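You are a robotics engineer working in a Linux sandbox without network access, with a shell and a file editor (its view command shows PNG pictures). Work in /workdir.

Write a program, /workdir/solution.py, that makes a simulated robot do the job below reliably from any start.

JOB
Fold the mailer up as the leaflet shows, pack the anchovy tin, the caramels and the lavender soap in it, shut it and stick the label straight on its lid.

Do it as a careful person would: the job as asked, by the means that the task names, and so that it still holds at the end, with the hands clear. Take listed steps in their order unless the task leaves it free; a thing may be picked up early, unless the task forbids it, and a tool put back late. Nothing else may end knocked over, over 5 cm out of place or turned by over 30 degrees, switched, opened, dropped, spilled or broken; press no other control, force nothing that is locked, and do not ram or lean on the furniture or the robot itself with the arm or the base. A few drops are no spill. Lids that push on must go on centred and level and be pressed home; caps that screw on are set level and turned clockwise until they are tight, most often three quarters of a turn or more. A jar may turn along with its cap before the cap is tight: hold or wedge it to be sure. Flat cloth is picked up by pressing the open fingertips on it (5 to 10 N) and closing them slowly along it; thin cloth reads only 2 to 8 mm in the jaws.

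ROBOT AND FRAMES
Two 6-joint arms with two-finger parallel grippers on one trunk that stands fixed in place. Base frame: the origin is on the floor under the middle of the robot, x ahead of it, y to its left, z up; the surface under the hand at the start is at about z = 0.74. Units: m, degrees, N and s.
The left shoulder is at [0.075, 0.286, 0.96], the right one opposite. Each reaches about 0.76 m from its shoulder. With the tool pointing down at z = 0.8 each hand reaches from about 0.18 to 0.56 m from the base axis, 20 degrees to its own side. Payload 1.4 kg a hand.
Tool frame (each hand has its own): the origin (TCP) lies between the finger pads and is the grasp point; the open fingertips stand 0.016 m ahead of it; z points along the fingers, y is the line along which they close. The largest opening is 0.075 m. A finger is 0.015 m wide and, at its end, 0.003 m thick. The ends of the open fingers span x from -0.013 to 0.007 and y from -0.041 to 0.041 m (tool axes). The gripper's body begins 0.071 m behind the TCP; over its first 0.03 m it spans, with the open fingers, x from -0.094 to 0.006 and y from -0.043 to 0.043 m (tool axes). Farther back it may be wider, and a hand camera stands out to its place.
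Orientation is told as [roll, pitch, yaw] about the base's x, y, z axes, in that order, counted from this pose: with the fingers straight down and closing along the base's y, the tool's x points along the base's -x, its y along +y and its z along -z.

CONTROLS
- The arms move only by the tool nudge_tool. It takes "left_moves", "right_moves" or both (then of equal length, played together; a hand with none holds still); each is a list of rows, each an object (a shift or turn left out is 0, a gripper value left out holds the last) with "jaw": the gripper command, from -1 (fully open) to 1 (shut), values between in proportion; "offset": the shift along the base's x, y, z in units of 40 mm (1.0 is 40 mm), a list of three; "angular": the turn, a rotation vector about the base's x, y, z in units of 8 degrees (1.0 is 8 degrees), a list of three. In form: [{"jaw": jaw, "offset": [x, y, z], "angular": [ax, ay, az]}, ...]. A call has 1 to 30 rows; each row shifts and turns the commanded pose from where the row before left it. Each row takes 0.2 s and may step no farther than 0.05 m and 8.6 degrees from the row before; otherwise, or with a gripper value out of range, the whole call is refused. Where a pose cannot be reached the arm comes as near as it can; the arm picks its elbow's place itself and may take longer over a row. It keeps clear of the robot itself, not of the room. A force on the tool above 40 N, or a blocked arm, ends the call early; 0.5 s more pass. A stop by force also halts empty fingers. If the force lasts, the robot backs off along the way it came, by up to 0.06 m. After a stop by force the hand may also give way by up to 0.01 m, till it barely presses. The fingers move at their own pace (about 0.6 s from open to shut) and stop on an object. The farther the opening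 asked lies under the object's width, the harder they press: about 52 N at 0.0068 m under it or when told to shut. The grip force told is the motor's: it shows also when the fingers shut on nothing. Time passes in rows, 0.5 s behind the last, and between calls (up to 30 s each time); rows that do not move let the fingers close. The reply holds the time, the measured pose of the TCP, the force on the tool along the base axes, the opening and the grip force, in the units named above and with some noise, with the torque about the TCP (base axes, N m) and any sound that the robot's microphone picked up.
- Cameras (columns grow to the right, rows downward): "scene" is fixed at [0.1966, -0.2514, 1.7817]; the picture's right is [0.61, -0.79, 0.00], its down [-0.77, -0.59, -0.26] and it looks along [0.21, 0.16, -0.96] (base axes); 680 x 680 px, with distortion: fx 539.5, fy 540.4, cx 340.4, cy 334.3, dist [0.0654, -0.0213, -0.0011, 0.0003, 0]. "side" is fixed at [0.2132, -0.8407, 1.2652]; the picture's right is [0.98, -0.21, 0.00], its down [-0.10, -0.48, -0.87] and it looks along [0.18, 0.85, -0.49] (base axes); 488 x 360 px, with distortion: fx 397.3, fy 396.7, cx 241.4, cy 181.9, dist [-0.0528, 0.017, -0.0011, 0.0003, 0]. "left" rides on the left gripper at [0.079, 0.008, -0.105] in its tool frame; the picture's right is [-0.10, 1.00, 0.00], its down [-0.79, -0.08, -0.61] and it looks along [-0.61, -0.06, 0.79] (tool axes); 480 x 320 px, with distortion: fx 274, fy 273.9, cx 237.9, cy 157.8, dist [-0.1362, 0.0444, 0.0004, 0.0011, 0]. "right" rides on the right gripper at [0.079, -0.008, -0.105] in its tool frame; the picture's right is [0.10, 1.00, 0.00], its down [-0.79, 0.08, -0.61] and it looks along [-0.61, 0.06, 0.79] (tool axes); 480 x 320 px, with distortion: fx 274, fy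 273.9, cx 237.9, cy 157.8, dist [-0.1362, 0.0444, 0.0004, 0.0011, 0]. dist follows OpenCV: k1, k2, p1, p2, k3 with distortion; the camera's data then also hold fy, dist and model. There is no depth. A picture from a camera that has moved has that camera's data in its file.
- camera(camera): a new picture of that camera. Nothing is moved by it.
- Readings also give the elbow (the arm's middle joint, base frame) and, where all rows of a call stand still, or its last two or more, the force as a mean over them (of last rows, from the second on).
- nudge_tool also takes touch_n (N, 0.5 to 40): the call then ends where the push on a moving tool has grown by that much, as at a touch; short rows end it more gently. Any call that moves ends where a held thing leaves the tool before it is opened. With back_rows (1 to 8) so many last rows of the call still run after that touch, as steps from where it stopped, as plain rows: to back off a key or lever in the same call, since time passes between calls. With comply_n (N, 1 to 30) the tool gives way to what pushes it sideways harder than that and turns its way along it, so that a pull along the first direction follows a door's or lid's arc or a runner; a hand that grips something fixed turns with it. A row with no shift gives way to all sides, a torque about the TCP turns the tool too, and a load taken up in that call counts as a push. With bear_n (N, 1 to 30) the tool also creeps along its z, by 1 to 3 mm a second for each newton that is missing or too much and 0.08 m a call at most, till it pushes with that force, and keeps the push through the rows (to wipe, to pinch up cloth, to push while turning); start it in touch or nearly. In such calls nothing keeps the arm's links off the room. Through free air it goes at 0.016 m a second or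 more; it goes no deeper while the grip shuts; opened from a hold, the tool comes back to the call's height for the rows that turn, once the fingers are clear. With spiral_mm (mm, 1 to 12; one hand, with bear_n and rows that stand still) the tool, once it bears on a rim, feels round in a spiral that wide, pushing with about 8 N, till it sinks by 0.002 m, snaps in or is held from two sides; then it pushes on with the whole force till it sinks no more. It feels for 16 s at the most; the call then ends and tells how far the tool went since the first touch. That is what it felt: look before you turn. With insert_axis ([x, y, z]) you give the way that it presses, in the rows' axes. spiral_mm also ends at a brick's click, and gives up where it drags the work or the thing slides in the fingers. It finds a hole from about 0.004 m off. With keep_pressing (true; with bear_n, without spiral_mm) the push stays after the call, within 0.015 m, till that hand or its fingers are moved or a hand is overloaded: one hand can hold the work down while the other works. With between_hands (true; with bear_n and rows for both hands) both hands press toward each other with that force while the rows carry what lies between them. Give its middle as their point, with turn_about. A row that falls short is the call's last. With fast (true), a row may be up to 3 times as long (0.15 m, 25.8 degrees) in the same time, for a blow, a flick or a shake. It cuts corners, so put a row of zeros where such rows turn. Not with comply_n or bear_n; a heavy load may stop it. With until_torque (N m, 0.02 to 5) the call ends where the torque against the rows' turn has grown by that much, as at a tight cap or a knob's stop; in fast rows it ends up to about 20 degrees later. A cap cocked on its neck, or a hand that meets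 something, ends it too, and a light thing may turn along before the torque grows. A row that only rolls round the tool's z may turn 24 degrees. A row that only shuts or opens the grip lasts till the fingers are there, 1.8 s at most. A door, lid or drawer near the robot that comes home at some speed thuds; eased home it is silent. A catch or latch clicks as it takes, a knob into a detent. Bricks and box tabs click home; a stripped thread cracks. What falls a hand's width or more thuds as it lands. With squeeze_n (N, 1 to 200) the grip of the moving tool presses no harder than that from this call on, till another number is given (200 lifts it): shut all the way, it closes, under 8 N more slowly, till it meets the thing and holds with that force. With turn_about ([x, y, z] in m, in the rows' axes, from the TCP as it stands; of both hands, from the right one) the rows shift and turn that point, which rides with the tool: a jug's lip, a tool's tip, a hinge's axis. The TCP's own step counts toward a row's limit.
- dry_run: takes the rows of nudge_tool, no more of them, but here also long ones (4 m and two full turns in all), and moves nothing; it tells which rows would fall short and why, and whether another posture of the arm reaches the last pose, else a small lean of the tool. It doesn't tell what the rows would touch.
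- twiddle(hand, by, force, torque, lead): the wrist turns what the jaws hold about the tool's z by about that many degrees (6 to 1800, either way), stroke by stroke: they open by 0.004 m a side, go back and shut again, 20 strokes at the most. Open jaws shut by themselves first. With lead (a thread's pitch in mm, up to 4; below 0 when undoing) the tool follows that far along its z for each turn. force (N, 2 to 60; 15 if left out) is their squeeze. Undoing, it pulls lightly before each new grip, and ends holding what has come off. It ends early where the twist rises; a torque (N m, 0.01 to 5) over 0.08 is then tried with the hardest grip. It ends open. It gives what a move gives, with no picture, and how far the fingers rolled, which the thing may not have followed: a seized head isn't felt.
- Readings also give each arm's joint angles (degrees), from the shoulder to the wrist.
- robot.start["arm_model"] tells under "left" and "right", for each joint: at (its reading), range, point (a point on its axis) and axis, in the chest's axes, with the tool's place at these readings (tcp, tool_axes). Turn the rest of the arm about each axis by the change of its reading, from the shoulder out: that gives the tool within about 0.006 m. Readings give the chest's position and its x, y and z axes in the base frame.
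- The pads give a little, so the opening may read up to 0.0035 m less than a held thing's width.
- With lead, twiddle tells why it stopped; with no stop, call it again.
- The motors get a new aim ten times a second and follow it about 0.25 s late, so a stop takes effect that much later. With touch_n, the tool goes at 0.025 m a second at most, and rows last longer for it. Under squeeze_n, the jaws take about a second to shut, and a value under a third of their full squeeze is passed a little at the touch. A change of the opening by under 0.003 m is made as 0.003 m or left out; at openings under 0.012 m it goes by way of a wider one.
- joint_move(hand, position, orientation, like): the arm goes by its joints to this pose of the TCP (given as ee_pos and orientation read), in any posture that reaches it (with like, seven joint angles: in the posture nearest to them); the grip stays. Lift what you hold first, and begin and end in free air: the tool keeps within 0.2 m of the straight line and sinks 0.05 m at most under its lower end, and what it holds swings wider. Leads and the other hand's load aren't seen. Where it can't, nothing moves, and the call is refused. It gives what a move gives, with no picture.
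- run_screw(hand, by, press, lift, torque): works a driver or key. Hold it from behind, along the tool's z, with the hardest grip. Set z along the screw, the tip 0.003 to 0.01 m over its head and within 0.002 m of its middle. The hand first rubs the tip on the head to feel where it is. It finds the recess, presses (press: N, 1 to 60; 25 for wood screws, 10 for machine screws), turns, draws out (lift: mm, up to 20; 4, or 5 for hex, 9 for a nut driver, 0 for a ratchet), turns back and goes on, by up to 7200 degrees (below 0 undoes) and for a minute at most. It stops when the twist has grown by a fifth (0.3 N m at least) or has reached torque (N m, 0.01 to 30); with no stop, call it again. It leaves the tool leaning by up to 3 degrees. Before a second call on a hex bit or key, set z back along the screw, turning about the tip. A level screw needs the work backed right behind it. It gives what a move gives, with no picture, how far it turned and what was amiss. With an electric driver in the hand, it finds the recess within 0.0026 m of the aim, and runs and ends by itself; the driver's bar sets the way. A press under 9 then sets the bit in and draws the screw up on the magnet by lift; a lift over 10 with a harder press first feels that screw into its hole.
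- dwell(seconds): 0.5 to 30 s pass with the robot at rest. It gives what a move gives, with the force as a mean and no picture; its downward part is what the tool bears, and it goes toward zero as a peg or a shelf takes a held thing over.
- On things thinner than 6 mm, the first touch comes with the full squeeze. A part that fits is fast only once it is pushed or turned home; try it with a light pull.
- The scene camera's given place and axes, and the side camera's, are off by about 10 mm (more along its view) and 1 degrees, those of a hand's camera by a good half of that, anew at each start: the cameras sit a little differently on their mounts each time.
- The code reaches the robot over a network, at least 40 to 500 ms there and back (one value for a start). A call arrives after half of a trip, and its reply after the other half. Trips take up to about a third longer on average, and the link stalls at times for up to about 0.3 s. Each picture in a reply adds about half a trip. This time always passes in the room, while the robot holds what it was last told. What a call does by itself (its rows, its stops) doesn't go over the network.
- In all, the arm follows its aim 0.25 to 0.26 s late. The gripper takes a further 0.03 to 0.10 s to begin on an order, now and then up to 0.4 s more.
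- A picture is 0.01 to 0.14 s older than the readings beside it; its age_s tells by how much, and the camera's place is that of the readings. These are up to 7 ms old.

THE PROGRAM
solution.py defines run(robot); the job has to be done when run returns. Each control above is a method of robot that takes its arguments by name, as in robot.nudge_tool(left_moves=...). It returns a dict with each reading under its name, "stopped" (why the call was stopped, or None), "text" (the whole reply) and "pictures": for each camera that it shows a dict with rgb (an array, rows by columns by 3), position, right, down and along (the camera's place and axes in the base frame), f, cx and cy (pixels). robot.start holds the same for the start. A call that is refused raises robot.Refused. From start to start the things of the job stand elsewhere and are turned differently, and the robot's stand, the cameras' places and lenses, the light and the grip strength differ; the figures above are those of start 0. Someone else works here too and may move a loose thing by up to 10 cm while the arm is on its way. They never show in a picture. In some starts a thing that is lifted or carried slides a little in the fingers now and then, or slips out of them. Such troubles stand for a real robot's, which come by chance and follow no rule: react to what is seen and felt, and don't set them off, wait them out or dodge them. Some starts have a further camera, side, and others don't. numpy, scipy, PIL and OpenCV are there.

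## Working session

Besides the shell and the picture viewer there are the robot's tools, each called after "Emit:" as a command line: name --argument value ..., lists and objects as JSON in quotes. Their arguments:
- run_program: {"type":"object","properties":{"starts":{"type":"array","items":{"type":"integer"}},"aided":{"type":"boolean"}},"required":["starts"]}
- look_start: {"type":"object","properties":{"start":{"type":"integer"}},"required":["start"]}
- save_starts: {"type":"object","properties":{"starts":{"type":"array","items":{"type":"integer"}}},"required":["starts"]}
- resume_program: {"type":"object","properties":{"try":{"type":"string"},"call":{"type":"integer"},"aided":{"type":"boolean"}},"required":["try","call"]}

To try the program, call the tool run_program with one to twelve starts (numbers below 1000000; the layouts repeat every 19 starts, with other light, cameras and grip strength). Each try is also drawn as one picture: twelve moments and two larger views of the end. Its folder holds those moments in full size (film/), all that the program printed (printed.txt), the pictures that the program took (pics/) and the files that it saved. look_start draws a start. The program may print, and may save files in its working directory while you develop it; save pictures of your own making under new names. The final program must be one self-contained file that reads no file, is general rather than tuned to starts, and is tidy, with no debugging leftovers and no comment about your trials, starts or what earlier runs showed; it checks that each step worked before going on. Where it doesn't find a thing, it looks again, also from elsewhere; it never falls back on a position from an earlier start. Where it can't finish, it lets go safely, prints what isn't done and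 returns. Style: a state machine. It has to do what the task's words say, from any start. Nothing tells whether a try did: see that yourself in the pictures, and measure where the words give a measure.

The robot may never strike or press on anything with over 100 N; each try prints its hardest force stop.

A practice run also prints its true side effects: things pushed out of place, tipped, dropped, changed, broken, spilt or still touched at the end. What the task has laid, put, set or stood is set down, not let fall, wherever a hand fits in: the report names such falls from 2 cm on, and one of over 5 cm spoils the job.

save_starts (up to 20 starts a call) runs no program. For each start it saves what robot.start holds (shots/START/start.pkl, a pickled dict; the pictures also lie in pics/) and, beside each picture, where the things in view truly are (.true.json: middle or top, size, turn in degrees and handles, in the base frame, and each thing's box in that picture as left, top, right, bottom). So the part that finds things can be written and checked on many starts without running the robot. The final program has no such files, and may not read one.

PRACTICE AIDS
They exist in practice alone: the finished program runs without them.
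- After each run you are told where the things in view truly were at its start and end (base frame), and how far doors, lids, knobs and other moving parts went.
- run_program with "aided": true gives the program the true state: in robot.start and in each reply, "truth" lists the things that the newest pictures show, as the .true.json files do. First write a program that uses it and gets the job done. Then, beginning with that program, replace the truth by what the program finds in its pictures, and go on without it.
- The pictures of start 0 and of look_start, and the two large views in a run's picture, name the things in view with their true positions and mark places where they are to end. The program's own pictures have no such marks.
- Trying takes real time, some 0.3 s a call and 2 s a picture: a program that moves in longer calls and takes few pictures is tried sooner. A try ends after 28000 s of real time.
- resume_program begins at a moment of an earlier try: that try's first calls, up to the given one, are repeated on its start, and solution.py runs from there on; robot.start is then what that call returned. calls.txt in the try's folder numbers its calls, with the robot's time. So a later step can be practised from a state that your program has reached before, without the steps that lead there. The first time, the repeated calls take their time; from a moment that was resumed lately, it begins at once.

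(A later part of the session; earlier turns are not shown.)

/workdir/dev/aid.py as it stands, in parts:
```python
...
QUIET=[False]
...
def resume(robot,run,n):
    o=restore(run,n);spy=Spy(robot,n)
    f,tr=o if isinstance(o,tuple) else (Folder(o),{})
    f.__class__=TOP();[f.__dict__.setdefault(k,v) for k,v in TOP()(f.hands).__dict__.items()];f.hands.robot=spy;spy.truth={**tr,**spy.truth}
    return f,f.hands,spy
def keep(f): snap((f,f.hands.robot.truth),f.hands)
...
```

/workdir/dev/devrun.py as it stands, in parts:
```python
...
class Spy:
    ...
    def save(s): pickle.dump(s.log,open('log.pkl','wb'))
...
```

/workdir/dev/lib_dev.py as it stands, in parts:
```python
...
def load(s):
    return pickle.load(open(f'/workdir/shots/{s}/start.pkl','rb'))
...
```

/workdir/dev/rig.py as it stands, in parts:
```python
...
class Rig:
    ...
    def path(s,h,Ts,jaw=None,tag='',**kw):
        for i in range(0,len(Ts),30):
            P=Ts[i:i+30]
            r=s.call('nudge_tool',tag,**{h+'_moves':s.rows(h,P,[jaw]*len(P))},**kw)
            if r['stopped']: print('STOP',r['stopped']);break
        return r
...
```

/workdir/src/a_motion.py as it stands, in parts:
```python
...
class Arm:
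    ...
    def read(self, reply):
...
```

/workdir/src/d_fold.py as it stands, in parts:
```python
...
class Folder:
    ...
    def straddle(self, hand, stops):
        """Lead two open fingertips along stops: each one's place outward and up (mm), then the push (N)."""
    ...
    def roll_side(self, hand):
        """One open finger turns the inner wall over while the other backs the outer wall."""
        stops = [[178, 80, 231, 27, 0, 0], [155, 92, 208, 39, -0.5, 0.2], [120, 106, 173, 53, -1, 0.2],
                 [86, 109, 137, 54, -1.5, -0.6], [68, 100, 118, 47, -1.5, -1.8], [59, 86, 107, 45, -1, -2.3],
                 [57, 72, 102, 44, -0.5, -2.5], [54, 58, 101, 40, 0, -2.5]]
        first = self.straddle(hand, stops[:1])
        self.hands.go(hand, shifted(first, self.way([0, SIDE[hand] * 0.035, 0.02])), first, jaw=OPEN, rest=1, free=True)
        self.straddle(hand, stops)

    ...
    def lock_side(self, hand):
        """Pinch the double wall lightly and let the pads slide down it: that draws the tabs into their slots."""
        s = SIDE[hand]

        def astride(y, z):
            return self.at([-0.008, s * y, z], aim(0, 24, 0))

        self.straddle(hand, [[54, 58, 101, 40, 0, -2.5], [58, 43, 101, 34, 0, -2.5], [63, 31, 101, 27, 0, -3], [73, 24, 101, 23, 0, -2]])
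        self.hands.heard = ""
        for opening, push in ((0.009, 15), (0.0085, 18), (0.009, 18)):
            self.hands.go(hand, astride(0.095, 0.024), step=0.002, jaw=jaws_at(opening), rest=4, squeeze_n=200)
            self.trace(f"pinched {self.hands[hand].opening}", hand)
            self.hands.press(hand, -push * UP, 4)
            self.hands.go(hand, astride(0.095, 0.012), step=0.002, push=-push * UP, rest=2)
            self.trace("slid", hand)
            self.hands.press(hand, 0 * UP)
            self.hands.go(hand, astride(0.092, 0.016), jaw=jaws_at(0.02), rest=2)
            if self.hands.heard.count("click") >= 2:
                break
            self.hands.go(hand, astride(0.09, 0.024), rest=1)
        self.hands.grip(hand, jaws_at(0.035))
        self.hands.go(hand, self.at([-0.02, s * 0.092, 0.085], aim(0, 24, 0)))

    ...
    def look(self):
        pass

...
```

```bash
cd /workdir; for r in 35 36 40 41 48 49; do echo "== $r"; cut -c1-230 runs/0${r}_start5/printed.txt | sed 's/miss.*felt/felt/' | head -40; done
```

```text
== 35
[334] down r [  -6.9 -236.8    0.4] felt [ 0.3  0.1 -2.8] | BW=72 FW=75 LBE=81 LFE=84 RBE=83 RFE=85 | 381 -12 741 y-6 t0
[337] edge r [  -5.6 -223.6    0.7] felt [ 0.2  8.3 -2. ] | BW=72 FW=75 LBE=81 LFE=84 RBE=83 RFE=85 | 381 -12 741 y-6 t0
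[339] swing 6 force 0.5 r [  -5.1 -223.2    5.4] felt [-0.3  8.3  2.8] | BW=72 FW=75 LBE=81 LFE=84 RBE=83 RFE=85 | 381 -12 741 y-6 t0
[340] swing 14 force 1.5 r [  -4.9 -222.2   15.3] felt [-0.2  8.5  2.2] | BW=72 FW=75 LBE=81 LFE=84 RBE=83 RFE=85 RIW=4 RWT=4 | 381 -12 741 y-6 t0
[341] swing 21 force 1.6 r [  -5.1 -219.5   23.5] felt [-0.3  8.4  1.7] | BW=72 FW=75 LBE=81 LFE=84 RBE=83 RFE=85 RIW=10 RWT=10 | 381 -11 741 y-6 t0
[342] swing 29 force 1.6 r [  -5.  -216.2   31.3] felt [-0.4  8.3  1.7] | BW=72 FW=75 LBE=81 LFE=84 RBE=83 RFE=85 RIW=14 RWT=14 | 381 -11 741 y-6 t0
[343] swing 36 force 1.7 r [  -5.  -211.6   39.5] felt [ 0.1  7.7 -0.3] | BW=72 FW=75 LBE=81 LFE=84 RBE=83 RFE=85 RIW=22 RWT=15 | 381 -11 741 y-6 t0
[344] swing 44 force 1.6 r [  -4.9 -204.7   47.5] felt [ 0.1  6.6 -1.5] | BW=72 FW=75 LBE=81 LFE=84 RBE=83 RFE=85 RIW=32 RWT=15 | 381 -11 741 y-6 t0
[346] swing 32 force 0.0 r [  -6.1 -210.6   38.6] felt [ 1.   7.2 -5.6] | BW=72 FW=75 LBE=81 LFE=84 RBE=83 RFE=85 RIW=31 RWT=6 | 381 -11 741 y-6 t0
[347] swing 20 force 0.0 r [  -6.2 -217.    26.6] felt [ 1.1  7.8 -5. ] | BW=72 FW=75 LBE=81 LFE=84 RBE=83 RFE=85 RIW=23 | 381 -11 741 y-6 t0
[350] see  | BW=72 FW=75 LBE=81 LFE=84 RBE=83 RFE=85 RIW=17 | 381 -11 741 y-6 t0
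--- snapshot at call 350
[352] under r [   1.7 -236.     1.3] felt [  4.2  16.  -25.8] | BW=72 FW=75 LBE=81 LFE=84 RBE=83 RFE=85? RIW=17 | 381 -11 741 y-6 t0
[353] lifted r [   1.5 -211.4    8.2] felt [0.4 3.6 1.5] | BW=72 FW=75 LBE=81 LFE=84 RBE=83 RFE=85 RIW=20 | 382 -11 741 y-6 t0
[354] lifted r [   1.  -201.3   23.4] felt [0.1 2.3 1.8] | BW=72 FW=75 LBE=81 LFE=84 RBE=83 RFE=85 RIW=31 RWT=8 | 382 -11 741 y-6 t0
[355] lifted r [   0.3 -189.5   39.6] felt [0.1 1.5 1.1] | BW=72 FW=75 LBE=81 LFE=84 RBE=83 RFE=85 RIW=31 ROW=9 RWT=10 | 382 -11 741 y-6 t0
[356] pinched r [   1.2 -180.6   53.6] felt [-0.9  0.1  0.4] | BW=72 FW=75 LBE=81 LFE=84 RBE=83 RFE=85 RIW=30 ROW=14 RWT=10 | 382 -11 741 y-6 t0
[357] bent r [   1.5 -174.    49.3] felt [-0.7  0.6 -1.1] | BW=72 FW=75 LBE=81 LFE=84 RBE=83 RFE=85 RIW=53 ROW=8 RWT=14 | 382 -11 741 y-6 t0
[358] bent r [   1.8 -152.5   40.1] felt [-0.7 -0.1 -0.2] | BW=72 FW=75 LBE=81 LFE=84 RBE=83 RFE=85 RIW=99 RWT=12 | 382 -11 741 y-6 t0
[359] held r [   1.6 -152.7   40.6] felt [-0.5 -0.3 -1.5] | BW=72 FW=75 LBE=81 LFE=84 RBE=83 RFE=85 RIW=100 RWT=10 | 382 -11 741 y-6 t0
[361] raised r [   1.  -142.1   76. ] felt [-1.1  0.6 -0.6] | BW=72 FW=75 LBE=81 LFE=84 RBE=83 RFE=85 RIW=71 ROW=33 RWT=5 | 382 -11 741 y-6 t0
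[366] see  | BW=72 FW=75 LBE=81 LFE=84 RBE=83? RFE=85 RIW=58 ROW=15 | 382 -11 741 y-6 t0
--- snapshot at call 366
== 36
[352] under r [  -2.5 -213.7    3.1] felt [ 0.5  2.1 -1.7] | BW=72 FW=75 LBE=81 LFE=84 RBE=83 RFE=85 RIW=18 | 381 -11 741 y-6 t0
[353] lifted r [  -2.  -212.1    4.9] felt [-0.   1.9  5.3] | BW=72 FW=75 LBE=81 LFE=84 RBE=83 RFE=85 RIW=20 | 381 -11 741 y-6 t0
[354] lifted r [  -2.2 -199.8   23.4] felt [0.5 2.2 0.6] | BW=72 FW=75 LBE=81 LFE=84 RBE=83 RFE=85 RIW=31 RWT=9 | 381 -11 741 y-6 t0
[355] lifted r [  -2.2 -192.    36.9] felt [0.3 2.4 0.1] | BW=72 FW=75 LBE=81 LFE=84 RBE=83 RFE=85 RIW=34 ROW=4 RWT=11 | 381 -11 741 y-6 t0
[356] pinched 0.0026 r [  -2.8 -183.4   50.2] felt [-0.8 -0.1  2.6] | BW=72 FW=75 LBE=81 LFE=84 RBE=83 RFE=85 RIW=28 ROW=16 RWT=9 | 381 -11 741 y-6 t0
[357] raised r [  -2.6 -156.8   83.2] felt [-0.2  3.7 -1.4] | BW=72 FW=75 LBE=81 LFE=84 RBE=83 RFE=85 RIW=25 ROW=41 RWT=8 | 381 -11 741 y-6 t0
[358] raised r [  -2.3 -100.4  107.1] felt [ 0.6  1.5 -3.9] | BW=72 FW=75 LBE=81 LFE=84 RBE=87 RFE=88 RIW=11 ROW=84 | 381 -11 741 y-6 t0
[359] held r [  -2.2 -100.4  107.1] felt [ 1.   1.7 -5.6] | BW=72 FW=75 LBE=81 LFE=84 RBE=87 RFE=88 RIW=11 ROW=84 | 381 -11 741 y-6 t0
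[364] see  | BW=72 FW=75 LBE=81 LFE=84 RBE=83? RFE=85 RIW=17 ROW=45 | 381 -11 741 y-6 t0
--- snapshot at call 364
[366] rolled [155.  92. 208.  39.] 0.0746 r [   0.2 -179.9   66.5] felt [-0.4 -0.1 -0.1] | BW=72 FW=75 LBE=81 LFE=84 RBE=83 RFE=85 RIW=17 ROW=54 | 381 -11 741 y-6 t0
[367] rolled [120. 106. 173.  53.] 0.0746 r [   0.6 -142.7   83.3] felt [-0.3  0.5 -0.9] | BW=72 FW=75 LBE=81 LFE=84 RBE=83 RFE=85 RIW=18 ROW=74 | 381 -11 741 y-6 t0
[368] rolled [ 86. 109. 137.  54.] 0.0746 r [  -1.1 -105.9   85.8] felt [-0.5 -0.7  0.8] | BW=72 FW=75 LBE=81 LFE=84 RBE=89 RFE=89 RIW=21 ROW=89 RWT=4 | 381 -11 741 y-6 t0
[369] rolled [ 68. 100. 118.  47.] 0.0746 r [ -0.8 -88.3  76.2] felt [-0.4  0.3 -1.5] | BW=72 FW=75 LBE=81 LFE=84 RBE=94 RFE=95 RIW=32 ROW=92 RWT=11 | 381 -11 741 y-6 t0
[370] rolled [ 59.  86. 106.  45.] 0.062 r [ -0.6 -76.4  68.7] felt [-0.5 -0.8 -1.2] | BW=72 FW=75 LBE=81 LFE=84 RBE=104 RFE=106 RIW=43 ROW=94 RWT=16 | 381 -11 741 y-6 t0
[371] rolled [ 57.  72. 101.  44.] 0.0512 r [  0.3 -74.8  58.7] felt [-0.7 -0.7 -1. ] | BW=72 FW=74 LBE=81 LFE=84 RBE=106 RFE=111 RIW=65 ROW=95 RWT=18 | 381 -11 741 y-6 t0
[372] rolled [ 59.  58. 100.  42.] 0.0438 r [  0.9 -76.2  52.2] felt [-0.4  0.1 -2.5] | BW=72 FW=74 LBE=81 LFE=84 RBE=105 RFE=110 RIW=87 ROW=95 RWT=18 | 381 -11 741 y-6 t0
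   [373] STOPPED stopped in row 4 (right hand): the held thing left the tool; the commanded pose is now the measured one
[373] rolled [ 66.  42. 100.  35.] 0.0338 r [  1.7 -81.5  47. ] felt [0. 0. 0.] | BW=71 FW=74 LBE=81 LFE=84 RBE=91 RFE=91 RIW=114 ROW=90 RWT=13 | 381 -11 741 y-6 t0
[374] rolled [ 78.  29. 100.  27.] 0.0314 r [  2.5 -83.2  46. ] felt [  3.2   1.7 -14.3] | BW=72 FW=74 LBE=81 LFE=84 RBE=92 RFE=92 RIW=114 ROW=91 RWT=17 | 381 -11 741 y-6 t0
[375] rolled [ 84.  25. 101.  25.] 0.0312 r [  2.8 -82.7  46.5] felt [  3.4   0.5 -12.6] | BW=72 FW=74 LBE=81 LFE=84 RBE=93 RFE=93 RIW=111 ROW=91 RWT=21 | 381 -11 741 y-6 t0
[376] pinched 0.031 r [  2.9 -83.3  46.6] felt [  3.8   0.6 -12.3] | BW=72 FW=74 LBE=81 LFE=84 RBE=92 RFE=92 RIW=111 ROW=91 RWT=22 | 381 -11 741 y-6 t0
[378] see  | BW=72 FW=74 LBE=81 LFE=84 RBE=91 RFE=91 RIW=112 ROW=90 RWT=22 | 381 -11 741 y-6 t0
--- snapshot at call 378
[382] see  | BW=74 FW=75 LBE=81 LFE=84 RBE=89 RFE=89 RIW=114 ROW=90 RWT=23 | 382 -11 741 y-6 t0
== 40
[373] on ears l [-2.  99.8 62.6] felt [-0.1 -0.5 -7.5] | BW=72 FW=75 LBE=82 LFE=84 RBE=83? RFE=85? RIW=17 ROW=45? | 381 -11 742 y-6 t0
[374] drawn l [ -2.5 100.   52.1] felt [  0.2  -1.1 -13.2] | BW=84 FW=87 LBE=82 LFE=84 RBE=83? RFE=85? RIW=17 ROW=45? | 381 -11 741 y-6 t0
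[376] see  | BW=84 FW=87 LBE=82 LFE=84 RBE=83? RFE=85? RIW=17 ROW=45? | 381 -11 741 y-6 t0
--- snapshot at call 376
[378] rolled [155, 92, 208, 39] 0.075 0.0 r [  -6.5 -180.6   66.3] felt [-0.2  0.   0.3] | BW=84 FW=87 LBE=82 LFE=84 RBE=83 RFE=85 RIW=17 ROW=54 | 381 -11 742 y-6 t0
[379] rolled [120, 106, 173, 53] 0.075 0.0 r [  -6.8 -145.1   80.2] felt [-0.5  0.3 -0. ] | BW=84 FW=87 LBE=82 LFE=84 RBE=87 RFE=87 RIW=18 ROW=73 | 381 -11 742 y-6 t0
[380] rolled [86, 109, 137, 54] 0.075 0.0 r [  -9.1 -110.3   81.6] felt [-0.3  0.2  0.3] | BW=84 FW=87 LBE=82 LFE=84 RBE=89 RFE=89 RIW=20 ROW=89 RWT=4 | 381 -11 742 y-6 t0
[381] rolled [68, 100, 118, 47] 0.075 0.0 r [ -8.  -94.1  72.5] felt [-0.4  1.5 -1.8] | BW=84 FW=87 LBE=82 LFE=84 RBE=90 RFE=90 RIW=33 ROW=90 RWT=12 | 381 -11 741 y-6 t0
[382] rolled [59, 86, 107, 45] 0.062 0.3 r [ -7.5 -83.2  63.5] felt [-1.  -0.3 -1. ] | BW=84 FW=87 LBE=82 LFE=84 RBE=90 RFE=90 RIW=41 ROW=90 RWT=28 | 381 -11 741 y-6 t0
[383] rolled [57, 72, 102, 44] 0.0528 0.4 r [ -7.3 -78.5  57.8] felt [-1.6 -1.8  0.1] | BW=84 FW=87 LBE=82 LFE=84 RBE=90 RFE=90 RIW=44 ROW=90 RWT=44 | 381 -11 741 y-6 t0
[384] rolled [54, 58, 101, 40] 0.0496 0.2 r [ -6.6 -77.5  49. ] felt [-0.8 -0.6 -1.1] | BW=84 FW=87 LBE=82 LFE=84 RBE=90 RFE=90 RIW=45 ROW=90 RWT=62 | 381 -11 741 y-6 t0
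--- snapshot at call 384
[385] rolled [60, 42, 100, 34] 0.0418 0.2 r [ -5.  -80.7  40.2] felt [-0.6  0.3 -2.4] | BW=84 FW=87 LBE=82 LFE=84 RBE=90 RFE=90 RIW=44 ROW=90 RWT=83 | 381 -11 741 y-6 t0
[386] rolled [69, 32, 100, 30] 0.029 2.0 r [ -4.  -85.3  35. ] felt [-0.   0.6 -4.6] | BW=84 FW=87 LBE=82 LFE=84 RBE=90 RFE=90 RIW=57 ROW=90 RWT=91 | 381 -11 741 y-6 t0
[387] pinched 0.0184 r [ -4.1 -90.5  32.5] felt [ 1.3  0.3 -9.7] | BW=84 FW=87 LBE=82 LFE=84 RBE=90 RFE=90 RIW=74 ROW=90 RWT=90 | 381 -11 741 y-6 t0
[389] see  | BW=84 FW=87 LBE=82 LFE=84 RBE=90 RFE=90 RIW=74 ROW=90 RWT=90 | 381 -11 741 y-6 t0
--- snapshot at call 389
[391] hard 0.0178 r [ -4.1 -90.7  32.5] felt [ 1.5  0.4 -9.9] | BW=84 FW=87 LBE=82 LFE=84 RBE=90 RFE=90 RIW=78 ROW=90 RWT=87 | 381 -11 741 y-6 t0
[395] see  | BW=84 FW=87 LBE=82 LFE=83 RBE=89 RFE=89 RIW=75 ROW=89 RWT=89 | 381 -11 741 y-6 t0
== 41
[385] rolled [58, 43, 101, 34] 0.0438 0.5 r [ -5.7 -79.4  39.5] felt [-0.7 -0.2 -2. ] | BW=84 FW=87 LBE=82 LFE=84 RBE=90 RFE=90 RIW=41 ROW=90 RWT=85 | 381 -11 741 y-6 t0
[386] rolled [63, 31, 101, 27] 0.0386 0.6 r [ -4.8 -81.1  30.4] felt [-0.7 -0.2 -2.9] | BW=84 FW=87 LBE=82 LFE=84 RBE=90 RFE=90 RIW=49 ROW=90 RWT=91 | 381 -11 741 y-6 t0
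[387] rolled [69, 22, 101, 20] 0.0308 0.5 r [ -4.8 -85.   23.3] felt [-0.3  0.2 -4.3] | BW=84 FW=87 LBE=82 LFE=84 RBE=90 RFE=90 RIW=62 ROW=90 RWT=92 | 381 -11 741 y-6 t0
[388] rolled [74, 13, 101, 13] 0.0272 1.2 r [ -6.  -87.   13.1] felt [-0.5 -0.1 -3.3] | BW=84 FW=87 LBE=82 LFE=84 RBE=89 RFE=89 RIW=70 ROW=89 RWT=92 | 381 -11 741 y-6 t0
--- snapshot at call 388
[389] pinch 0.0086  r [ -5.8 -94.2  14.2] felt [-0.1  0.8 -1. ] | BW=84 FW=87 LBE=82 LFE=84 RBE=90 RFE=90 RIW=110 ROW=90 RWT=70 | 382 -11 742 y-6 t0
--- snapshot at call 389
[391] open 0.0296  r [ -3.8 -92.7  14.4] felt [-0.7  0.4  0.1] | BW=84 FW=87 LBE=82 LFE=84 RBE=90 RFE=90 RIW=109 ROW=90 RWT=70 | 382 -11 741 y-6 t0
[393] see  | BW=84 FW=87 LBE=82 LFE=84 RBE=90 RFE=90 RIW=109 ROW=90 RWT=70 | 382 -11 741 y-6 t0
== 48
390 up 0.0224 1.4 [89.0, 85.2, 80.9] tab [-76.    2.9] tip [-87.9  22.7] felt [-0.5  0.3 -0.8] []
391 shut 0.009 0.0094 5.8 [89.9, 70.3, 109.7] tab [-91.8   2.4] tip [-93.  22.] felt [-0.3  0.  -0.3] []
392 down 7 0.0094 5.5 [89.9, 70.6, 109.4] tab [-91.8   2.4] tip [-94.5  18.9] felt [-1.5 -0.6 -3.3] []
393 down 11 0.0096 6.0 [89.9, 70.6, 109.4] tab [-91.8   2.4] tip [-95.3  17.3] felt [-1.5 -0.8 -5.8] []
394 down 16 0.0096 6.5 [89.9, 71.0, 109.0] tab [-91.8   2.4] tip [-95.9  16.9] felt [ -1.3  -0.8 -10.9] []
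   [395] >> heard: click, click
395 slide 0.0098 7.8 [89.7, 80.3, 100.1] tab [-91.9   1.3] tip [-96.5   4.5] felt [ -1.2  -0.6 -10.3] ['heard: click, click']
397 open 0.0244 0.1 [89.6, 80.1, 99.2] tab [-90.7   1.3] tip [-94.9  16.9] felt [-0.9  0.2  1.8] []
--- snapshot at call 397
== 49
[406] see  | BW=87 FW=88 LBE=81? LFE=82? RBE=89? RFE=90 RIW=99 ROW=90 RWT=80 | 379 -11 741 y-7 t0
--- snapshot at call 406
[419] swing 6 force 0.5 l [ -6.4 205.7  12.5] felt [-0.5 -5.1 -0. ] | BW=88 FW=88 LBE=81? LFE=82 RBE=89? RFE=90 RIW=99 ROW=90 RWT=80 | 380 -11 741 y-7 t0
TROUBLE slipped
```

```bash
cd /workdir; ls runs/051_start5/pics | head -50; ls shots/5/pics; python3 - <<'E'
import json
d=json.load(open('/workdir/shots/5/pics/000_scene.true.json'))
for t in (d if isinstance(d,list) else d.get('things',d)): print(t)
E
```

```text
473_side.json
473_side.png
514_scene.json
514_scene.png
515_side.json
515_side.png
525_side.json
525_side.png
526_scene.json
526_scene.png
533_scene.json
533_scene.png
534_side.json
534_side.png
575_scene.json
575_scene.png
576_side.json
576_side.png
000_left.json
000_left.png
000_left.true.json
000_right.json
000_right.png
000_right.true.json
000_scene.json
000_scene.png
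000_scene.true.json
000_side.json
000_side.png
000_side.true.json
{'name': 'mailer', 'centre': [0.387, -0.059, 0.741], 'size': [0.196, 0.118, 0.003], 'yaw': -102.0, 'tilt': 0, 'foot_top_z': [0.74, 0.743], 'box': [311, 270, 440, 370]}
{'name': 'anchovy tin', 'centre': [0.393, 0.273, 0.749], 'size': [0.092, 0.048, 0.018], 'yaw': -74.0, 'tilt': 0, 'foot_top_z': [0.74, 0.758], 'box': [502, 198, 551, 248]}
{'name': 'mailer inside', 'top': [0.391, -0.06, 0.743], 'size': [0.152, 0.091], 'yaw': -102.0}
{'name': 'caramels', 'centre': [0.613, 0.199, 0.749], 'size': [0.085, 0.042, 0.018], 'yaw': 107.0, 'tilt': 0, 'foot_top_z': [0.74, 0.758], 'box': [548, 315, 599, 368]}
{'name': 'lavender soap', 'centre': [0.326, -0.37, 0.749], 'size': [0.062, 0.04, 0.018], 'yaw': 77.0, 'tilt': 0, 'foot_top_z': [0.74, 0.758], 'box': [183, 369, 226, 405]}
{'name': 'label', 'centre': [0.448, -0.416, 0.815], 'size': [0.091, 0.092, 0.0], 'yaw': -95.0, 'tilt': 0, 'foot_top_z': [0.814, 0.816], 'box': [169, 420, 250, 504]}
{'name': 'mailer left front ear', 'centre': [0.326, 0.078, 0.741], 'handles': [[0.334, 0.098, 0.741]], 'moves': 'turns', 'axis': [0.98, -0.21, 0.0], 'pivot': [0.318, 0.053, 0.741], 'now': -0.0, 'shut_open': [90.0, 0.0], 'box': [398, 237, 437, 269]}
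{'name': 'mailer front wall', 'centre': [0.299, -0.04, 0.741], 'moves': 'turns', 'axis': [0.21, 0.98, 0.0], 'pivot': [0.329, -0.047, 0.741], 'now': 0.0, 'shut_open': [90.0, 0.0], 'box': [303, 241, 411, 308]}
{'name': 'mailer left outer wall', 'centre': [0.415, 0.068, 0.741], 'moves': 'turns', 'axis': [0.98, -0.21, 0.0], 'pivot': [0.408, 0.037, 0.741], 'now': -0.0, 'shut_open': [90.0, 0.0], 'box': [413, 257, 474, 329]}
{'name': 'mailer right front ear', 'centre': [0.274, -0.159, 0.741], 'handles': [[0.274, -0.18, 0.741]], 'moves': 'turns', 'axis': [-0.98, 0.21, 0.0], 'pivot': [0.278, -0.133, 0.741], 'now': -0.0, 'shut_open': [90.0, 0.0], 'box': [280, 284, 312, 317]}
{'name': 'mailer left wall top', 'centre': [0.422, 0.102, 0.741], 'moves': 'turns', 'axis': [0.98, -0.21, 0.0], 'pivot': [0.421, 0.098, 0.741], 'now': 0.0, 'shut_open': [90.0, 0.0], 'box': [446, 258, 475, 314]}
{'name': 'mailer right outer wall', 'centre': [0.359, -0.186, 0.741], 'moves': 'turns', 'axis': [-0.98, 0.21, 0.0], 'pivot': [0.366, -0.155, 0.741], 'now': -0.0, 'shut_open': [90.0, 0.0], 'box': [278, 309, 336, 383]}
{'name': 'mailer right wall top', 'centre': [0.352, -0.22, 0.741], 'moves': 'turns', 'axis': [-0.98, 0.21, 0.0], 'pivot': [0.353, -0.217, 0.741], 'now': 0.0, 'shut_open': [90.0, 0.0], 'box': [275, 323, 301, 383]}
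{'name': 'mailer left inner wall', 'centre': [0.429, 0.135, 0.741], 'handles': [[0.434, 0.158, 0.741]], 'moves': 'turns', 'axis': [0.98, -0.21, 0.0], 'pivot': [0.423, 0.105, 0.741], 'now': 0.0, 'shut_open': [90.0, 0.0], 'box': [449, 248, 506, 313]}
{'name': 'mailer right inner wall', 'centre': [0.345, -0.254, 0.741], 'handles': [[0.34, -0.277, 0.741]], 'moves': 'turns', 'axis': [-0.98, 0.21, 0.0], 'pivot': [0.351, -0.223, 0.741], 'now': 0.0, 'shut_open': [90.0, 0.0], 'box': [243, 324, 298, 394]}
{'name': 'mailer right back ear', 'centre': [0.448, -0.197, 0.741], 'handles': [[0.44, -0.216, 0.741]], 'moves': 'turns', 'axis': [-0.98, 0.21, 0.0], 'pivot': [0.456, -0.171, 0.741], 'now': 0.0, 'shut_open': [90.0, 0.0], 'box': [310, 371, 351, 407]}
```

```bash
cd /workdir; ls runs/051_start5/ | tr '\n' ' '; python3 - <<'E'
import re
s=open('src/d_fold.py').read()
old=s[s.index('        stops = [[178, 80'):s.index('        first = self.straddle(hand, stops[:1])')]
new='''        stops = [[172, 64, 211, 25, 0, 0], [150, 76, 189, 37, -0.7, 0.3], [122, 85, 161, 46, -1.2, 0.1],
                 [92, 85, 131, 46, -2.2, -1.2], [84, 81, 121, 44, -2.4, -2.6], [77, 75, 113, 42, -1.5, -3.6],
                 [70, 59, 102, 36, 0, -3.6], [65, 43, 101, 33, 0, -3], [66, 31, 101, 27, 0, -3], [73, 24, 101, 23, 0, -2]]
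'''
s=s.replace(old,new)
old=s[s.index('        self.straddle(hand, [[54, 58, 101, 40'):s.index('        self.hands.heard = ""')]
s=s.replace(old,'')
s=s.replace("for opening, push in ((0.009, 15), (0.0085, 18), (0.009, 18)):","for opening, push in ((0.009, 15),):")
open('src/d_fold.py','w').write(s)
E
cat > solution.py <<'E'
import sys; sys.path.insert(0,'/workdir/dev')
from aid import *
def run(robot):
    QUIET[0]=False
    f,hs,spy=resume(robot,51,474)
    try:
        h='left'
        f.roll_side(h);keep(f)
        f.lock_side(h);f.look();keep(f)
    except Trouble as e: print('TROUBLE',e)
    finally: spy.save()
E
```

```text
calls.txt ctx_423.pkl ctx_466.pkl ctx_474.pkl ctx_507.pkl film film.png log.pkl pics printed.txt solution.py 
```

Emit:
resume_program --try "runs/051_start5" --call 474 --aided true

```text
start 5: the program ran to its end; ended at 872 s after 20 calls; force stops 0; side effects: gp box right roll is still touched; picture: runs/052_start5/film.png
truly, at the start (base frame, m): mailer middle [0.387, -0.059, 0.741], turned -102.0 degrees; anchovy tin middle [0.393, 0.273, 0.749], turned -74.0 degrees; mailer inside top [0.391, -0.06, 0.743], turned -102.0 degrees; caramels middle [0.613, 0.199, 0.749], turned 107.0 degrees; lavender soap middle [0.326, -0.37, 0.749], turned 77.0 degrees; label middle [0.448, -0.416, 0.815], turned -95.0 degrees; mailer left front ear middle [0.326, 0.078, 0.741], turned to -0.0 degrees (shut 90.0, open 0.0); mailer front wall middle [0.299, -0.04, 0.741], turned to 0.0 degrees (shut 90.0, open 0.0); mailer left outer wall middle [0.415, 0.068, 0.741], turned to -0.0 degrees (shut 90.0, open 0.0); mailer right front ear middle [0.274, -0.159, 0.741], turned to -0.0 degrees (shut 90.0, open 0.0);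 mailer left wall top middle [0.422, 0.102, 0.741], turned to 0.0 degrees (shut 90.0, open 0.0); mailer right outer wall middle [0.359, -0.186, 0.741], turned to -0.0 degrees (shut 90.0, open 0.0); mailer right wall top middle [0.352, -0.22, 0.741], turned to 0.0 degrees (shut 90.0, open 0.0); mailer left inner wall middle [0.429, 0.135, 0.741], turned to 0.0 degrees (shut 90.0, open 0.0); mailer right inner wall middle [0.345, -0.254, 0.741], turned to 0.0 degrees (shut 90.0, open 0.0); mailer right back ear middle [0.448, -0.197, 0.741], turned to 0.0 degrees (shut 90.0, open 0.0)
truly, at the end (base frame, m): mailer middle [0.38, -0.012, 0.741], turned -97.0 degrees; anchovy tin middle [0.357, 0.453, 0.749], turned 11.0 degrees; mailer inside top [0.384, -0.013, 0.743], turned -97.0 degrees; caramels middle [0.61, 0.179, 0.749], turned 107.0 degrees; lavender soap middle [0.326, -0.37, 0.749], turned 77.0 degrees; label middle [0.448, -0.416, 0.815], turned -95.0 degrees; mailer right wall top middle [0.368, -0.107, 0.804], turned to 91.3 degrees (shut 90.0, open 0.0); mailer left wall top middle [0.392, 0.082, 0.806], turned to 69.5 degrees (shut 90.0, open 0.0); mailer right inner wall middle [0.369, -0.103, 0.773], turned to 88.0 degrees (shut 90.0, open 0.0); mailer right outer wall middle [0.368, -0.11, 0.773], turned to 89.5 degrees (shut 90.0, open 0.0); mailer right front ear middle [0.334, -0.103, 0.773], turned to 89.5 degrees (shut 90.0, open 0.0); mailer right back ear middle [0.402, -0.111, 0.773], turned to 89.5 degrees (shut 90.0, open 0.0); mailer left front ear middle [0.358, 0.086, 0.773], turned to 89.6 degrees (shut 90.0, open 0.0); mailer left inner wall middle [0.391, 0.078, 0.776], turned to 109.1 degrees (shut 90.0, open 0.0); mailer left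 outer wall middle [0.392, 0.085, 0.773], turned to 89.9 degrees (shut 90.0, open 0.0); mailer right lid wing middle [0.431, -0.13, 0.862], turned to 0.0 degrees (shut 90.0, open 0.0)
truly, parts that move: mailer left front ear turns from 90 (shut) to 0 (open) degrees: -0 at the start, -0 to 90 on the way, 89.6 at the end; mailer front wall turns from 90 (shut) to 0 (open) degrees: 0 at the start, 0 to 87.8 on the way, 87.8 at the end; mailer left outer wall turns from 90 (shut) to 0 (open) degrees: -0 at the start, -0 to 90.4 on the way, 89.9 at the end; mailer right front ear turns from 90 (shut) to 0 (open) degrees: -0 at the start, -0 to 90 on the way, 89.5 at the end; mailer left wall top turns from 90 (shut) to 0 (open) degrees: 0 at the start, 0 to 98 on the way, 69.5 at the end; mailer right outer wall turns from 90 (shut) to 0 (open) degrees: -0 at the start, -0 to 90.4 on the way, 89.5 at the end; mailer right wall top turns from 90 (shut) to 0 (open) degrees: 0 at the start, 0 to 92 on the way, 91.3 at the end; mailer left inner wall turns from 90 (shut) to 0 (open) degrees: 0 at the start, 0 to 110.8 on the way, 109.1 at the end
  59.9] miss [-1.1  1.8 -3.4] felt [ 0.7 -1.5 -1.9] | BW=88 FW=88 LBE=85 LFE=85 LIW=24 LOW=51 LWT=6 RBE=89? RFE=90 RIW=88 ROW=90 RWT=92 | 380 -12 741 y-7 t0
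[477] rolled [122, 85, 161, 46] 0.0552 0.0 l [ -6.6 139.3  69.1] miss [-1.4  2.2 -3.6] felt [ 0.6 -1.7 -1.7] | BW=88 FW=88 LBE=87 LFE=87 LIW=25 LOW=70 LWT=7 RBE=89? RFE=90 RIW=88 ROW=90 RWT=92 | 380 -12 741 y-7 t0
[478] rolled [92, 85, 131, 46] 0.0552 0.2 l [ -7.5 108.2  69. ] miss [-0.5  3.3 -3.5] felt [ 0.2 -1.6 -1.9] | BW=88 FW=88 LBE=90 LFE=90 LIW=26 LOW=90 LWT=7 RBE=89? RFE=90 RIW=88 ROW=90 RWT=92 | 380 -12 741 y-7 t0
[479] rolled [84, 81, 121, 44] 0.052 0.0 l [ -7.9 100.6  64.7] miss [-0.1  1.9 -2.2] felt [ 0.5 -3.  -4.7] | BW=88 FW=88 LBE=90 LFE=90 LIW=38 LOW=90 LWT=14 RBE=89? RFE=90 RIW=88 ROW=90 RWT=92 | 380 -12 741 y-7 t0
[480] rolled [77, 75, 113, 42] 0.0492 0.5 l [-8.1 95.7 59.7] miss [ 0.1 -0.7 -1.2] felt [ 1.6 -4.5 -7.8] | BW=88 FW=88 LBE=90 LFE=90 LIW=48 LOW=90 LWT=27 RBE=89? RFE=90 RIW=88 ROW=90 RWT=92 | 380 -12 741 y-7 t0
[481] rolled [70, 59, 102, 36] 0.0392 0.8 l [-7.2 86.7 48. ] miss [-0.8 -0.7 -0.5] felt [ 1.1 -2.3 -7.5] | BW=88 FW=88 LBE=90 LFE=90 LIW=49 LOW=90 LWT=66 RBE=89? RFE=90 RIW=88 ROW=90 RWT=92 | 380 -12 741 y-7 t0
[482] rolled [65, 43, 101, 33] 0.0362 0.6 l [-7.2 82.5 36.6] miss [-0.8  0.5  1.4] felt [ 0.4 -0.2 -3.9] | BW=88 FW=88 LBE=90 LFE=90 LIW=48 LOW=90 LWT=88 RBE=89? RFE=90 RIW=88 ROW=90 RWT=92 | 380 -12 741 y-7 t0
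[483] rolled [66, 31, 101, 27] 0.0356 0.0 l [-8.6 82.4 27.4] miss [0.6 1.1 1.6] felt [ 0.   0.4 -2.6] | BW=88 FW=88 LBE=89 LFE=89 LIW=47 LOW=89 LWT=98 RBE=89? RFE=90 RIW=88 ROW=90 RWT=92 | 380 -12 741 y-7 t0
[484] rolled [73, 24, 101, 23] 0.0292 0.7 l [-8.3 86.1 23.4] miss [0.3 0.9 0.1] felt [ 0.4  0.1 -2.2] | BW=88 FW=88 LBE=89 LFE=89 LIW=58 LOW=89 LWT=98 RBE=89? RFE=90 RIW=88 ROW=90 RWT=92 | 380 -12 741 y-7 t0
--- snapshot at call 484
   [485] STOPPED stopped in row 9 (left hand): the held thing left the tool; the commanded pose is now the measured one
[485] pinched 0.0084 l [-8.6 93.4 23.1] miss [0. 0. 0.] felt [0. 0. 0.] | BW=87 FW=87 LBE=90 LFE=90 LIW=111 LOW=90 LWT=69 RBE=89? RFE=90 RIW=88 ROW=90 RWT=92 | 380 -12 741 y-7 t0
[487] slid l [-12.4  95.6  18.9] miss [ 4.4 -0.6 -6.9] felt [  3.5  -1.1 -21.8] | BW=87 FW=87 LBE=90 LFE=90 LIW=110 LOW=90 LWT=70 RBE=89? RFE=90 RIW=88 ROW=90 RWT=91 | 380 -12 741 y-7 t0
[494] see  | BW=87 FW=87 LBE=90 LFE=90 LIW=109 LOW=90 LWT=70 RBE=89? RFE=90 RIW=88 ROW=90 RWT=91 | 380 -12 741 y-7 t0
--- snapshot at call 494
```

```bash
cd /workdir; for r in 42 43 44 45 46 47; do echo "== $r"; cut -c1-200 runs/0${r}_start5/printed.txt | sed 's/miss.*felt/felt/; s/| BW.*RFE=[0-9?]*//' | head -30; done; cat runs/048_start5/solution.py; python3 - <<'E'
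import pickle
L=pickle.load(open('/workdir/runs/052_start5/log.pkl','rb'))
for e in L:
    r=e['r']
    if 'left_opening' in r:
        t={x['name']:x.get('now') for x in r.get('truth',[])}
        print(e['n'],e['name'],r['left_opening'],r['left_grip_force'],[t.get('mailer left '+k) for k in('outer wall','wall top','inner wall')],e['kw'].get('squeeze_n'),[round(x.get('jaw',9),3) for x in e['kw'].get('left_moves',[])][-1:],r['left_ft_force'])
E
```

```text
== 42
[391] up 0.0296 [] r [  1.2 -87.8  86.8] felt [-1.9 -0.4  1.2]  RIW=109 ROW=90 RWT=70 | 382 -11 741 y-6 t0
[398] see   RIW=109 ROW=90 RWT=70 | 382 -11 741 y-6 t0
--- snapshot at call 398
[400] on top 0.0 [] r [  -1.3 -100.3   67.2] felt [ 1.1  0.6 -2.9]  RIW=109 ROW=90 RWT=70 | 382 -11 741 y-6 t0
[401] press 8 0.0 [] r [  -1.8 -101.    66.3] felt [ 1.   0.5 -8.8]  RIW=109 ROW=90 RWT=70 | 382 -11 741 y-6 t0
[402] press 15 0.0 [] r [  -2.6 -101.8   65.3] felt [  1.1   0.7 -16.5]  RIW=109 ROW=90 RWT=69 | 382 -11 741 y-6 t0
[403] press 25 0.0 [] r [  -7.5 -106.1   59.2] felt [  0.9   0.5 -24.6]  RIW=110 ROW=90 RWT=69 | 382 -11 741 y-6 t0
[406] off 0.0 [] r [ -11.5 -101.6  122.6] felt [-1.  -1.  -0.1]  RIW=62 ROW=52 RWT=49 | 383 -7 741 y-6 t0
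[410] see   RIW=62 ROW=52 RWT=49 | 383 -7 741 y-6 t0
--- snapshot at call 410
== 43
[408] on top [] r [ -3.6 -92.8  66.7] felt [ 0.6 -0.3 -1.6]  RIW=109 ROW=90 RWT=70 | 382 -11 741 y-6 t0
[409] press 8 [] r [ -3.  -93.1  65.5] felt [ 0.  -0.9 -7. ]  RIW=109 ROW=90 RWT=70 | 382 -11 741 y-6 t0
[410] press 15 [] r [ -3.6 -93.5  64.2] felt [ -0.1  -0.9 -14.1]  RIW=109 ROW=90 RWT=69 | 382 -11 741 y-6 t0
[411] press 22 [] r [ -6.7 -94.7  61.5] felt [ -0.   -1.  -20.7]  RIW=109 ROW=90 RWT=69 | 382 -11 741 y-6 t0
[412] press 30 [] r [ -8.4 -96.   57.8] felt [ -0.   -0.8 -28.3]  RIW=109 ROW=90 RWT=69 | 382 -11 741 y-6 t0
[414] off [] r [  5.8 -88.7 104. ] felt [-0.2 -0.9 -0.6]  RIW=64 ROW=52 RWT=49 | 382 -10 741 y-6 t0
[425] see   RIW=64 ROW=52 RWT=49 | 382 -10 741 y-6 t0
--- snapshot at call 425
== 44
389 o 0.024 10.1 [90.0, 85.9, 78.4] tab [-74.7   5.6] tip [-87.2  13.6] []
   [390] STOPPED stopped in row 4 (right hand): the held thing left the tool; the commanded pose is now the measured one
390 o 0.0198 0.8 [89.1, 74.9, 94.5] tab [-80.4   5.9] tip [-90.4  14.6] ['stopped in row 4 (right hand): the held thing left the tool; the commanded pose is now the measured one']
391 o 0.016 5.9 [89.9, 72.2, 100.3] tab [-83.7   5.5] tip [-90.   14.6] []
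   [392] STOPPED stopped in row 2 (right hand): the held thing left the tool; the commanded pose is now the measured one
392 o 0.0142 0.6 [89.5, 70.6, 104.4] tab [-86.5   5.4] tip [-90.4  14. ] ['stopped in row 2 (right hand): the held thing left the tool; the commanded pose is now the measured one']
393 o 0.0112 0.2 [89.9, 69.4, 109.4] tab [-90.6   5.3] tip [-92.4  13.8] []
--- snapshot at call 393
394 shut 0.0086 37.6 [90.0, 69.6, 110.5] tab [-91.9   5.2] tip [-94.   13.6] []
395 down 0.0086 37.9 [90.0, 69.5, 110.5] tab [-91.8   5.2] tip [-94.7  12.8] []
397 F15 0.0086 37.7 [90.0, 69.5, 110.5] tab [-91.8   5.2] tip [-94.8  12.7] []
399 F8 0.0086 37.9 [90.0, 69.5, 110.5] tab [-91.8   5.2] tip [-94.9  12.7] []
401 F4 0.0086 37.8 [90.0, 69.5, 110.5] tab [-91.8   5.2] tip [-94.9  12.7] []
403 F2 0.0086 37.2 [90.0, 69.5, 110.5] tab [-91.8   5.2] tip [-95.   12.7] []
405 open 0.0156 0.8 [89.5, 69.6, 103.7] tab [-84.7   5.7] tip [-94.8  13.5] []
406 wait 0.0156 0.7 [89.5, 69.8, 103.6] tab [-84.8   5.7] tip [-95.3  13.7] []
407 wait 0.0156 1.2 [89.5, 69.8, 103.5] tab [-84.7   5.7] tip [-95.7  14. ] []
408 wait 0.0156 0.9 [89.5, 69.8, 103.5] tab [-84.7   5.7] tip [-95.9  14.3] []
== 45
401 low [89.8, 69.5, 109.1] tab [-90.4   5.6] tip [-91.8  87.3] BW=84 FW=86 LBE=81 LFE=84 RBE=90 RFE=90 RIW=109 ROW=90 RWT=70 []
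   [403] >> left hand out of reach, approached as far as the arm can: row 2 (row 2: the arm would meet the other arm; short by 0.013 m and 5.0 degrees)
TROUBLE an arm fell short of its path
== 46
403 low [89.8, 69.5, 109.1] tab [-90.4   5.6] tip [-241.2  120.9] BW=84 FW=86 LBE=81 LFE=84 RBE=90? RFE=90? RIW=109 ROW=90? RWT=70 []
406 steep [89.8, 69.5, 109.1] tab [-90.4   5.6] tip [-241.3  121. ] BW=84 FW=86 LBE=81 LFE=84 RBE=90? RFE=90 RIW=109 ROW=90 RWT=70 []
409 low [89.8, 69.5, 109.1] tab [-90.4   5.6] tip [-241.2  121.1] BW=84 FW=86 LBE=81 LFE=84 RBE=90? RFE=90? RIW=109 ROW=90 RWT=70 []
415 on [89.9, 69.5, 109.0] tab [-90.2   5.6] tip [-71.9  69.8] BW=83 FW=86 LBE=81? LFE=84 RBE=90 RFE=90 RIW=109 ROW=90 RWT=70 []
417 F8 [89.9, 69.5, 109.0] tab [-90.2   5.6] tip [-72.9  68.5] BW=83 FW=83 LBE=81? LFE=84 RBE=90 RFE=90 RIW=109 ROW=90 RWT=70 []
419 F16 [90.0, 69.6, 108.8] tab [-90.1   5.5] tip [-73.6  67.1] BW=83 FW=83 LBE=81? LFE=84 RBE=90 RFE=90 RIW=109 ROW=90 RWT=70 []
421 F24 [90.1, 69.6, 108.8] tab [-90.1   5.5] tip [-74.4  63.5] BW=83 FW=83 LBE=81? LFE=84 RBE=90 RFE=90 RIW=109 ROW=90 RWT=70 []
423 F32 [90.0, 69.8, 108.5] tab [-90.    5.5] tip [-76.2  60.5] BW=83 FW=83 LBE=81? LFE=84 RBE=90 RFE=90 RIW=108 ROW=90 RWT=70 []
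425 eased [90.0, 69.4, 108.9] tab [-90.    5.6] tip [-71.3  69.8] BW=83 FW=83 LBE=81? LFE=84 RBE=90 RFE=90 RIW=109 ROW=90 RWT=69 []
427 off [51.7, 50.1, 63.0] tab [-76.8  73.7] tip [-70.4  89. ] BW=78 FW=80 LBE=81 LFE=84 RBE=83 RFE=85 RIW=63 ROW=52 RWT=50 []
== 47
390 up 0.0218 3.7 [89.0, 84.9, 81.4] tab [-76.2   2.9] tip [-88.  25.] felt [-0.6  0.2 -0.7] []
391 shut 8 0.0196 4.6 [89.0, 80.8, 87.4] tab [-78.4   2.9] tip [-90.   20.3] felt [-0.9 -0.9 -2.7] []
392 down 8 0.0196 4.4 [89.0, 80.7, 87.5] tab [-78.4   2.9] tip [-90.8  18.2] felt [-1.9 -1.3 -3.3] []
393 down 13 0.0196 4.3 [89.0, 80.4, 87.9] tab [-78.5   2.9] tip [-91.9  16.7] felt [-1.8 -1.6 -6.7] []
394 down 17 0.0196 4.0 [89.0, 80.4, 88.0] tab [-78.6   2.9] tip [-92.5  16.1] felt [ -1.7  -1.5 -10.5] []
395 slide 0.0204 8.5 [89.0, 80.2, 88.3] tab [-78.7   2.9] tip [-91.6   9.9] felt [ -0.6  -1.2 -13.4] []
397 open 0.0236 0.1 [88.9, 80.7, 85.1] tab [-75.8   3.6] tip [-89.1  16.2] felt [-0.9 -1.1  3.3] []
--- snapshot at call 397
import sys; sys.path.insert(0,'/workdir/dev')
from aid import *
def run(robot):
    QUIET[0]=True
    f,hs,spy=resume(robot,41,388)
    try:
        h='right';s=-1
        def T(t):
            r=hs.reply;A=[spy.truth['mailer right '+n]['now'] for n in ('outer wall','wall top','inner wall')]
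            P=folded(dict(zip(('right outer','right top','right inner'),A)))['right inner']
            print(spy.n,t,r['right_opening'],r['right_grip_force'],A,'tab',place(P,[0,-0.2325,CARD/2])[1:]*1e3,'tip',place(inverse(f.box),hs[h].tip)[1:]*1e3,'felt',hs[h].felt(),[x[:60] for x in r["text"].split(chr(10)) if not x.startswith(("left","right","chest","clock"))])
            return A[1]>76 and A[1]+A[2]>177
        def P(y,z,t=0): return f.at([-0.008,s*y,z],rx(s*t)@aim(0,24,0))
        for o,N in ((0.009,7),(0.008,13)):
            hs.go(h,P(0.088,0.013),jaw=jaws_at(0.024),rest=2,squeeze_n=200)
            hs.go(h,P(0.088,0.024),rest=1);T('up')
            hs.go(h,P(0.095,0.024),step=0.002,jaw=jaws_at(o),rest=4,squeeze_n=200);T(f'shut {o}')
            for F in (N,1.6*N,2.3*N):
                hs.press(h,-F*UP,4);ok=T(f'down {F:.0f}')
            hs.go(h,P(0.095,0.012),step=0.002,push=-2.3*N*UP,rest=2);ok=T('slide')
            hs.press(h,0*UP,3)
            if ok: break
        if not ok:
            hs.go(h,P(0.088,0.013),jaw=jaws_at(0.024),rest=2,squeeze_n=200)
            hs.go(h,P(0.095,0.02),step=0.002,jaw=SHUT,rest=3,squeeze_n=25,push=-10*UP);T('shut')
            for t in (5,10,15,20,25):
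                hs.go(h,P(0.095+0.0004*t,0.02,t),step=0.002,rest=2,push=-15*UP);T(f'tilt {t}')
            hs.go(h,P(0.095,0.02),step=0.002,rest=2,push=-5*UP);T('back')
        hs.go(h,P(0.094,0.018),jaw=jaws_at(0.024),rest=4,squeeze_n=200);T('open')
        keep(f)
    except Trouble as e: print('TROUBLE',e)
    finally: spy.save()
475 nudge_tool 0.075 0.0 [39.2, 5.8, 23.9] None [-1.0] [0.9, 1.4, 2.9]
476 nudge_tool 0.0552 0.1 [50.8, 5.8, 23.9] 25 [-0.471] [5.9, 3.4, -3.2]
477 nudge_tool 0.0552 0.0 [69.9, 6.7, 24.6] 25 [-0.471] [5.1, 1.3, -2.8]
478 nudge_tool 0.0552 0.2 [89.7, 7.3, 25.8] 25 [-0.471] [2.3, 2.2, 0.9]
479 nudge_tool 0.052 0.0 [90.4, 14.1, 37.7] 25 [-0.395] [0.4, 3.1, 5.3]
480 nudge_tool 0.0492 0.5 [90.4, 26.8, 47.7] 25 [-0.302] [-3.4, 4.3, 4.2]
481 nudge_tool 0.0392 0.8 [90.4, 66.1, 49.1] 25 [-0.051] [-4.8, 2.1, 4.5]
482 nudge_tool 0.0362 0.6 [90.1, 88.2, 47.5] 25 [0.004] [-4.3, 3.4, 2.7]
483 nudge_tool 0.0356 0.0 [88.7, 98.0, 47.1] 25 [0.061] [-4.0, 3.1, 3.8]
484 nudge_tool 0.0292 0.7 [89.0, 98.0, 58.3] 25 [0.253] [-4.8, 4.5, 2.8]
485 nudge_tool 0.0084 45.4 [90.0, 69.2, 110.8] 200 [0.76] [0.1, 1.6, 2.9]
486 nudge_tool 0.0084 45.6 [90.0, 69.3, 110.8] None [9] [-0.4, -0.7, 11.3]
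487 nudge_tool 0.0084 45.9 [90.0, 69.6, 110.5] None [9] [0.3, -0.1, 25.5]
488 nudge_tool 0.0084 45.6 [90.0, 69.7, 110.4] None [9] [-0.6, 0.4, 14.0]
489 nudge_tool 0.0204 0.0 [89.9, 69.5, 109.2] None [0.467] [1.3, 1.1, -3.3]
490 nudge_tool 0.0204 0.0 [89.9, 69.5, 109.2] None [9] [0.3, 1.4, -3.6]
491 nudge_tool 0.0356 0.0 [89.9, 69.5, 109.2] None [0.067] [-0.1, 0.2, -3.6]
492 nudge_tool 0.0356 0.1 [89.9, 69.5, 109.1] None [9] [0.0, 1.1, -2.8]
```

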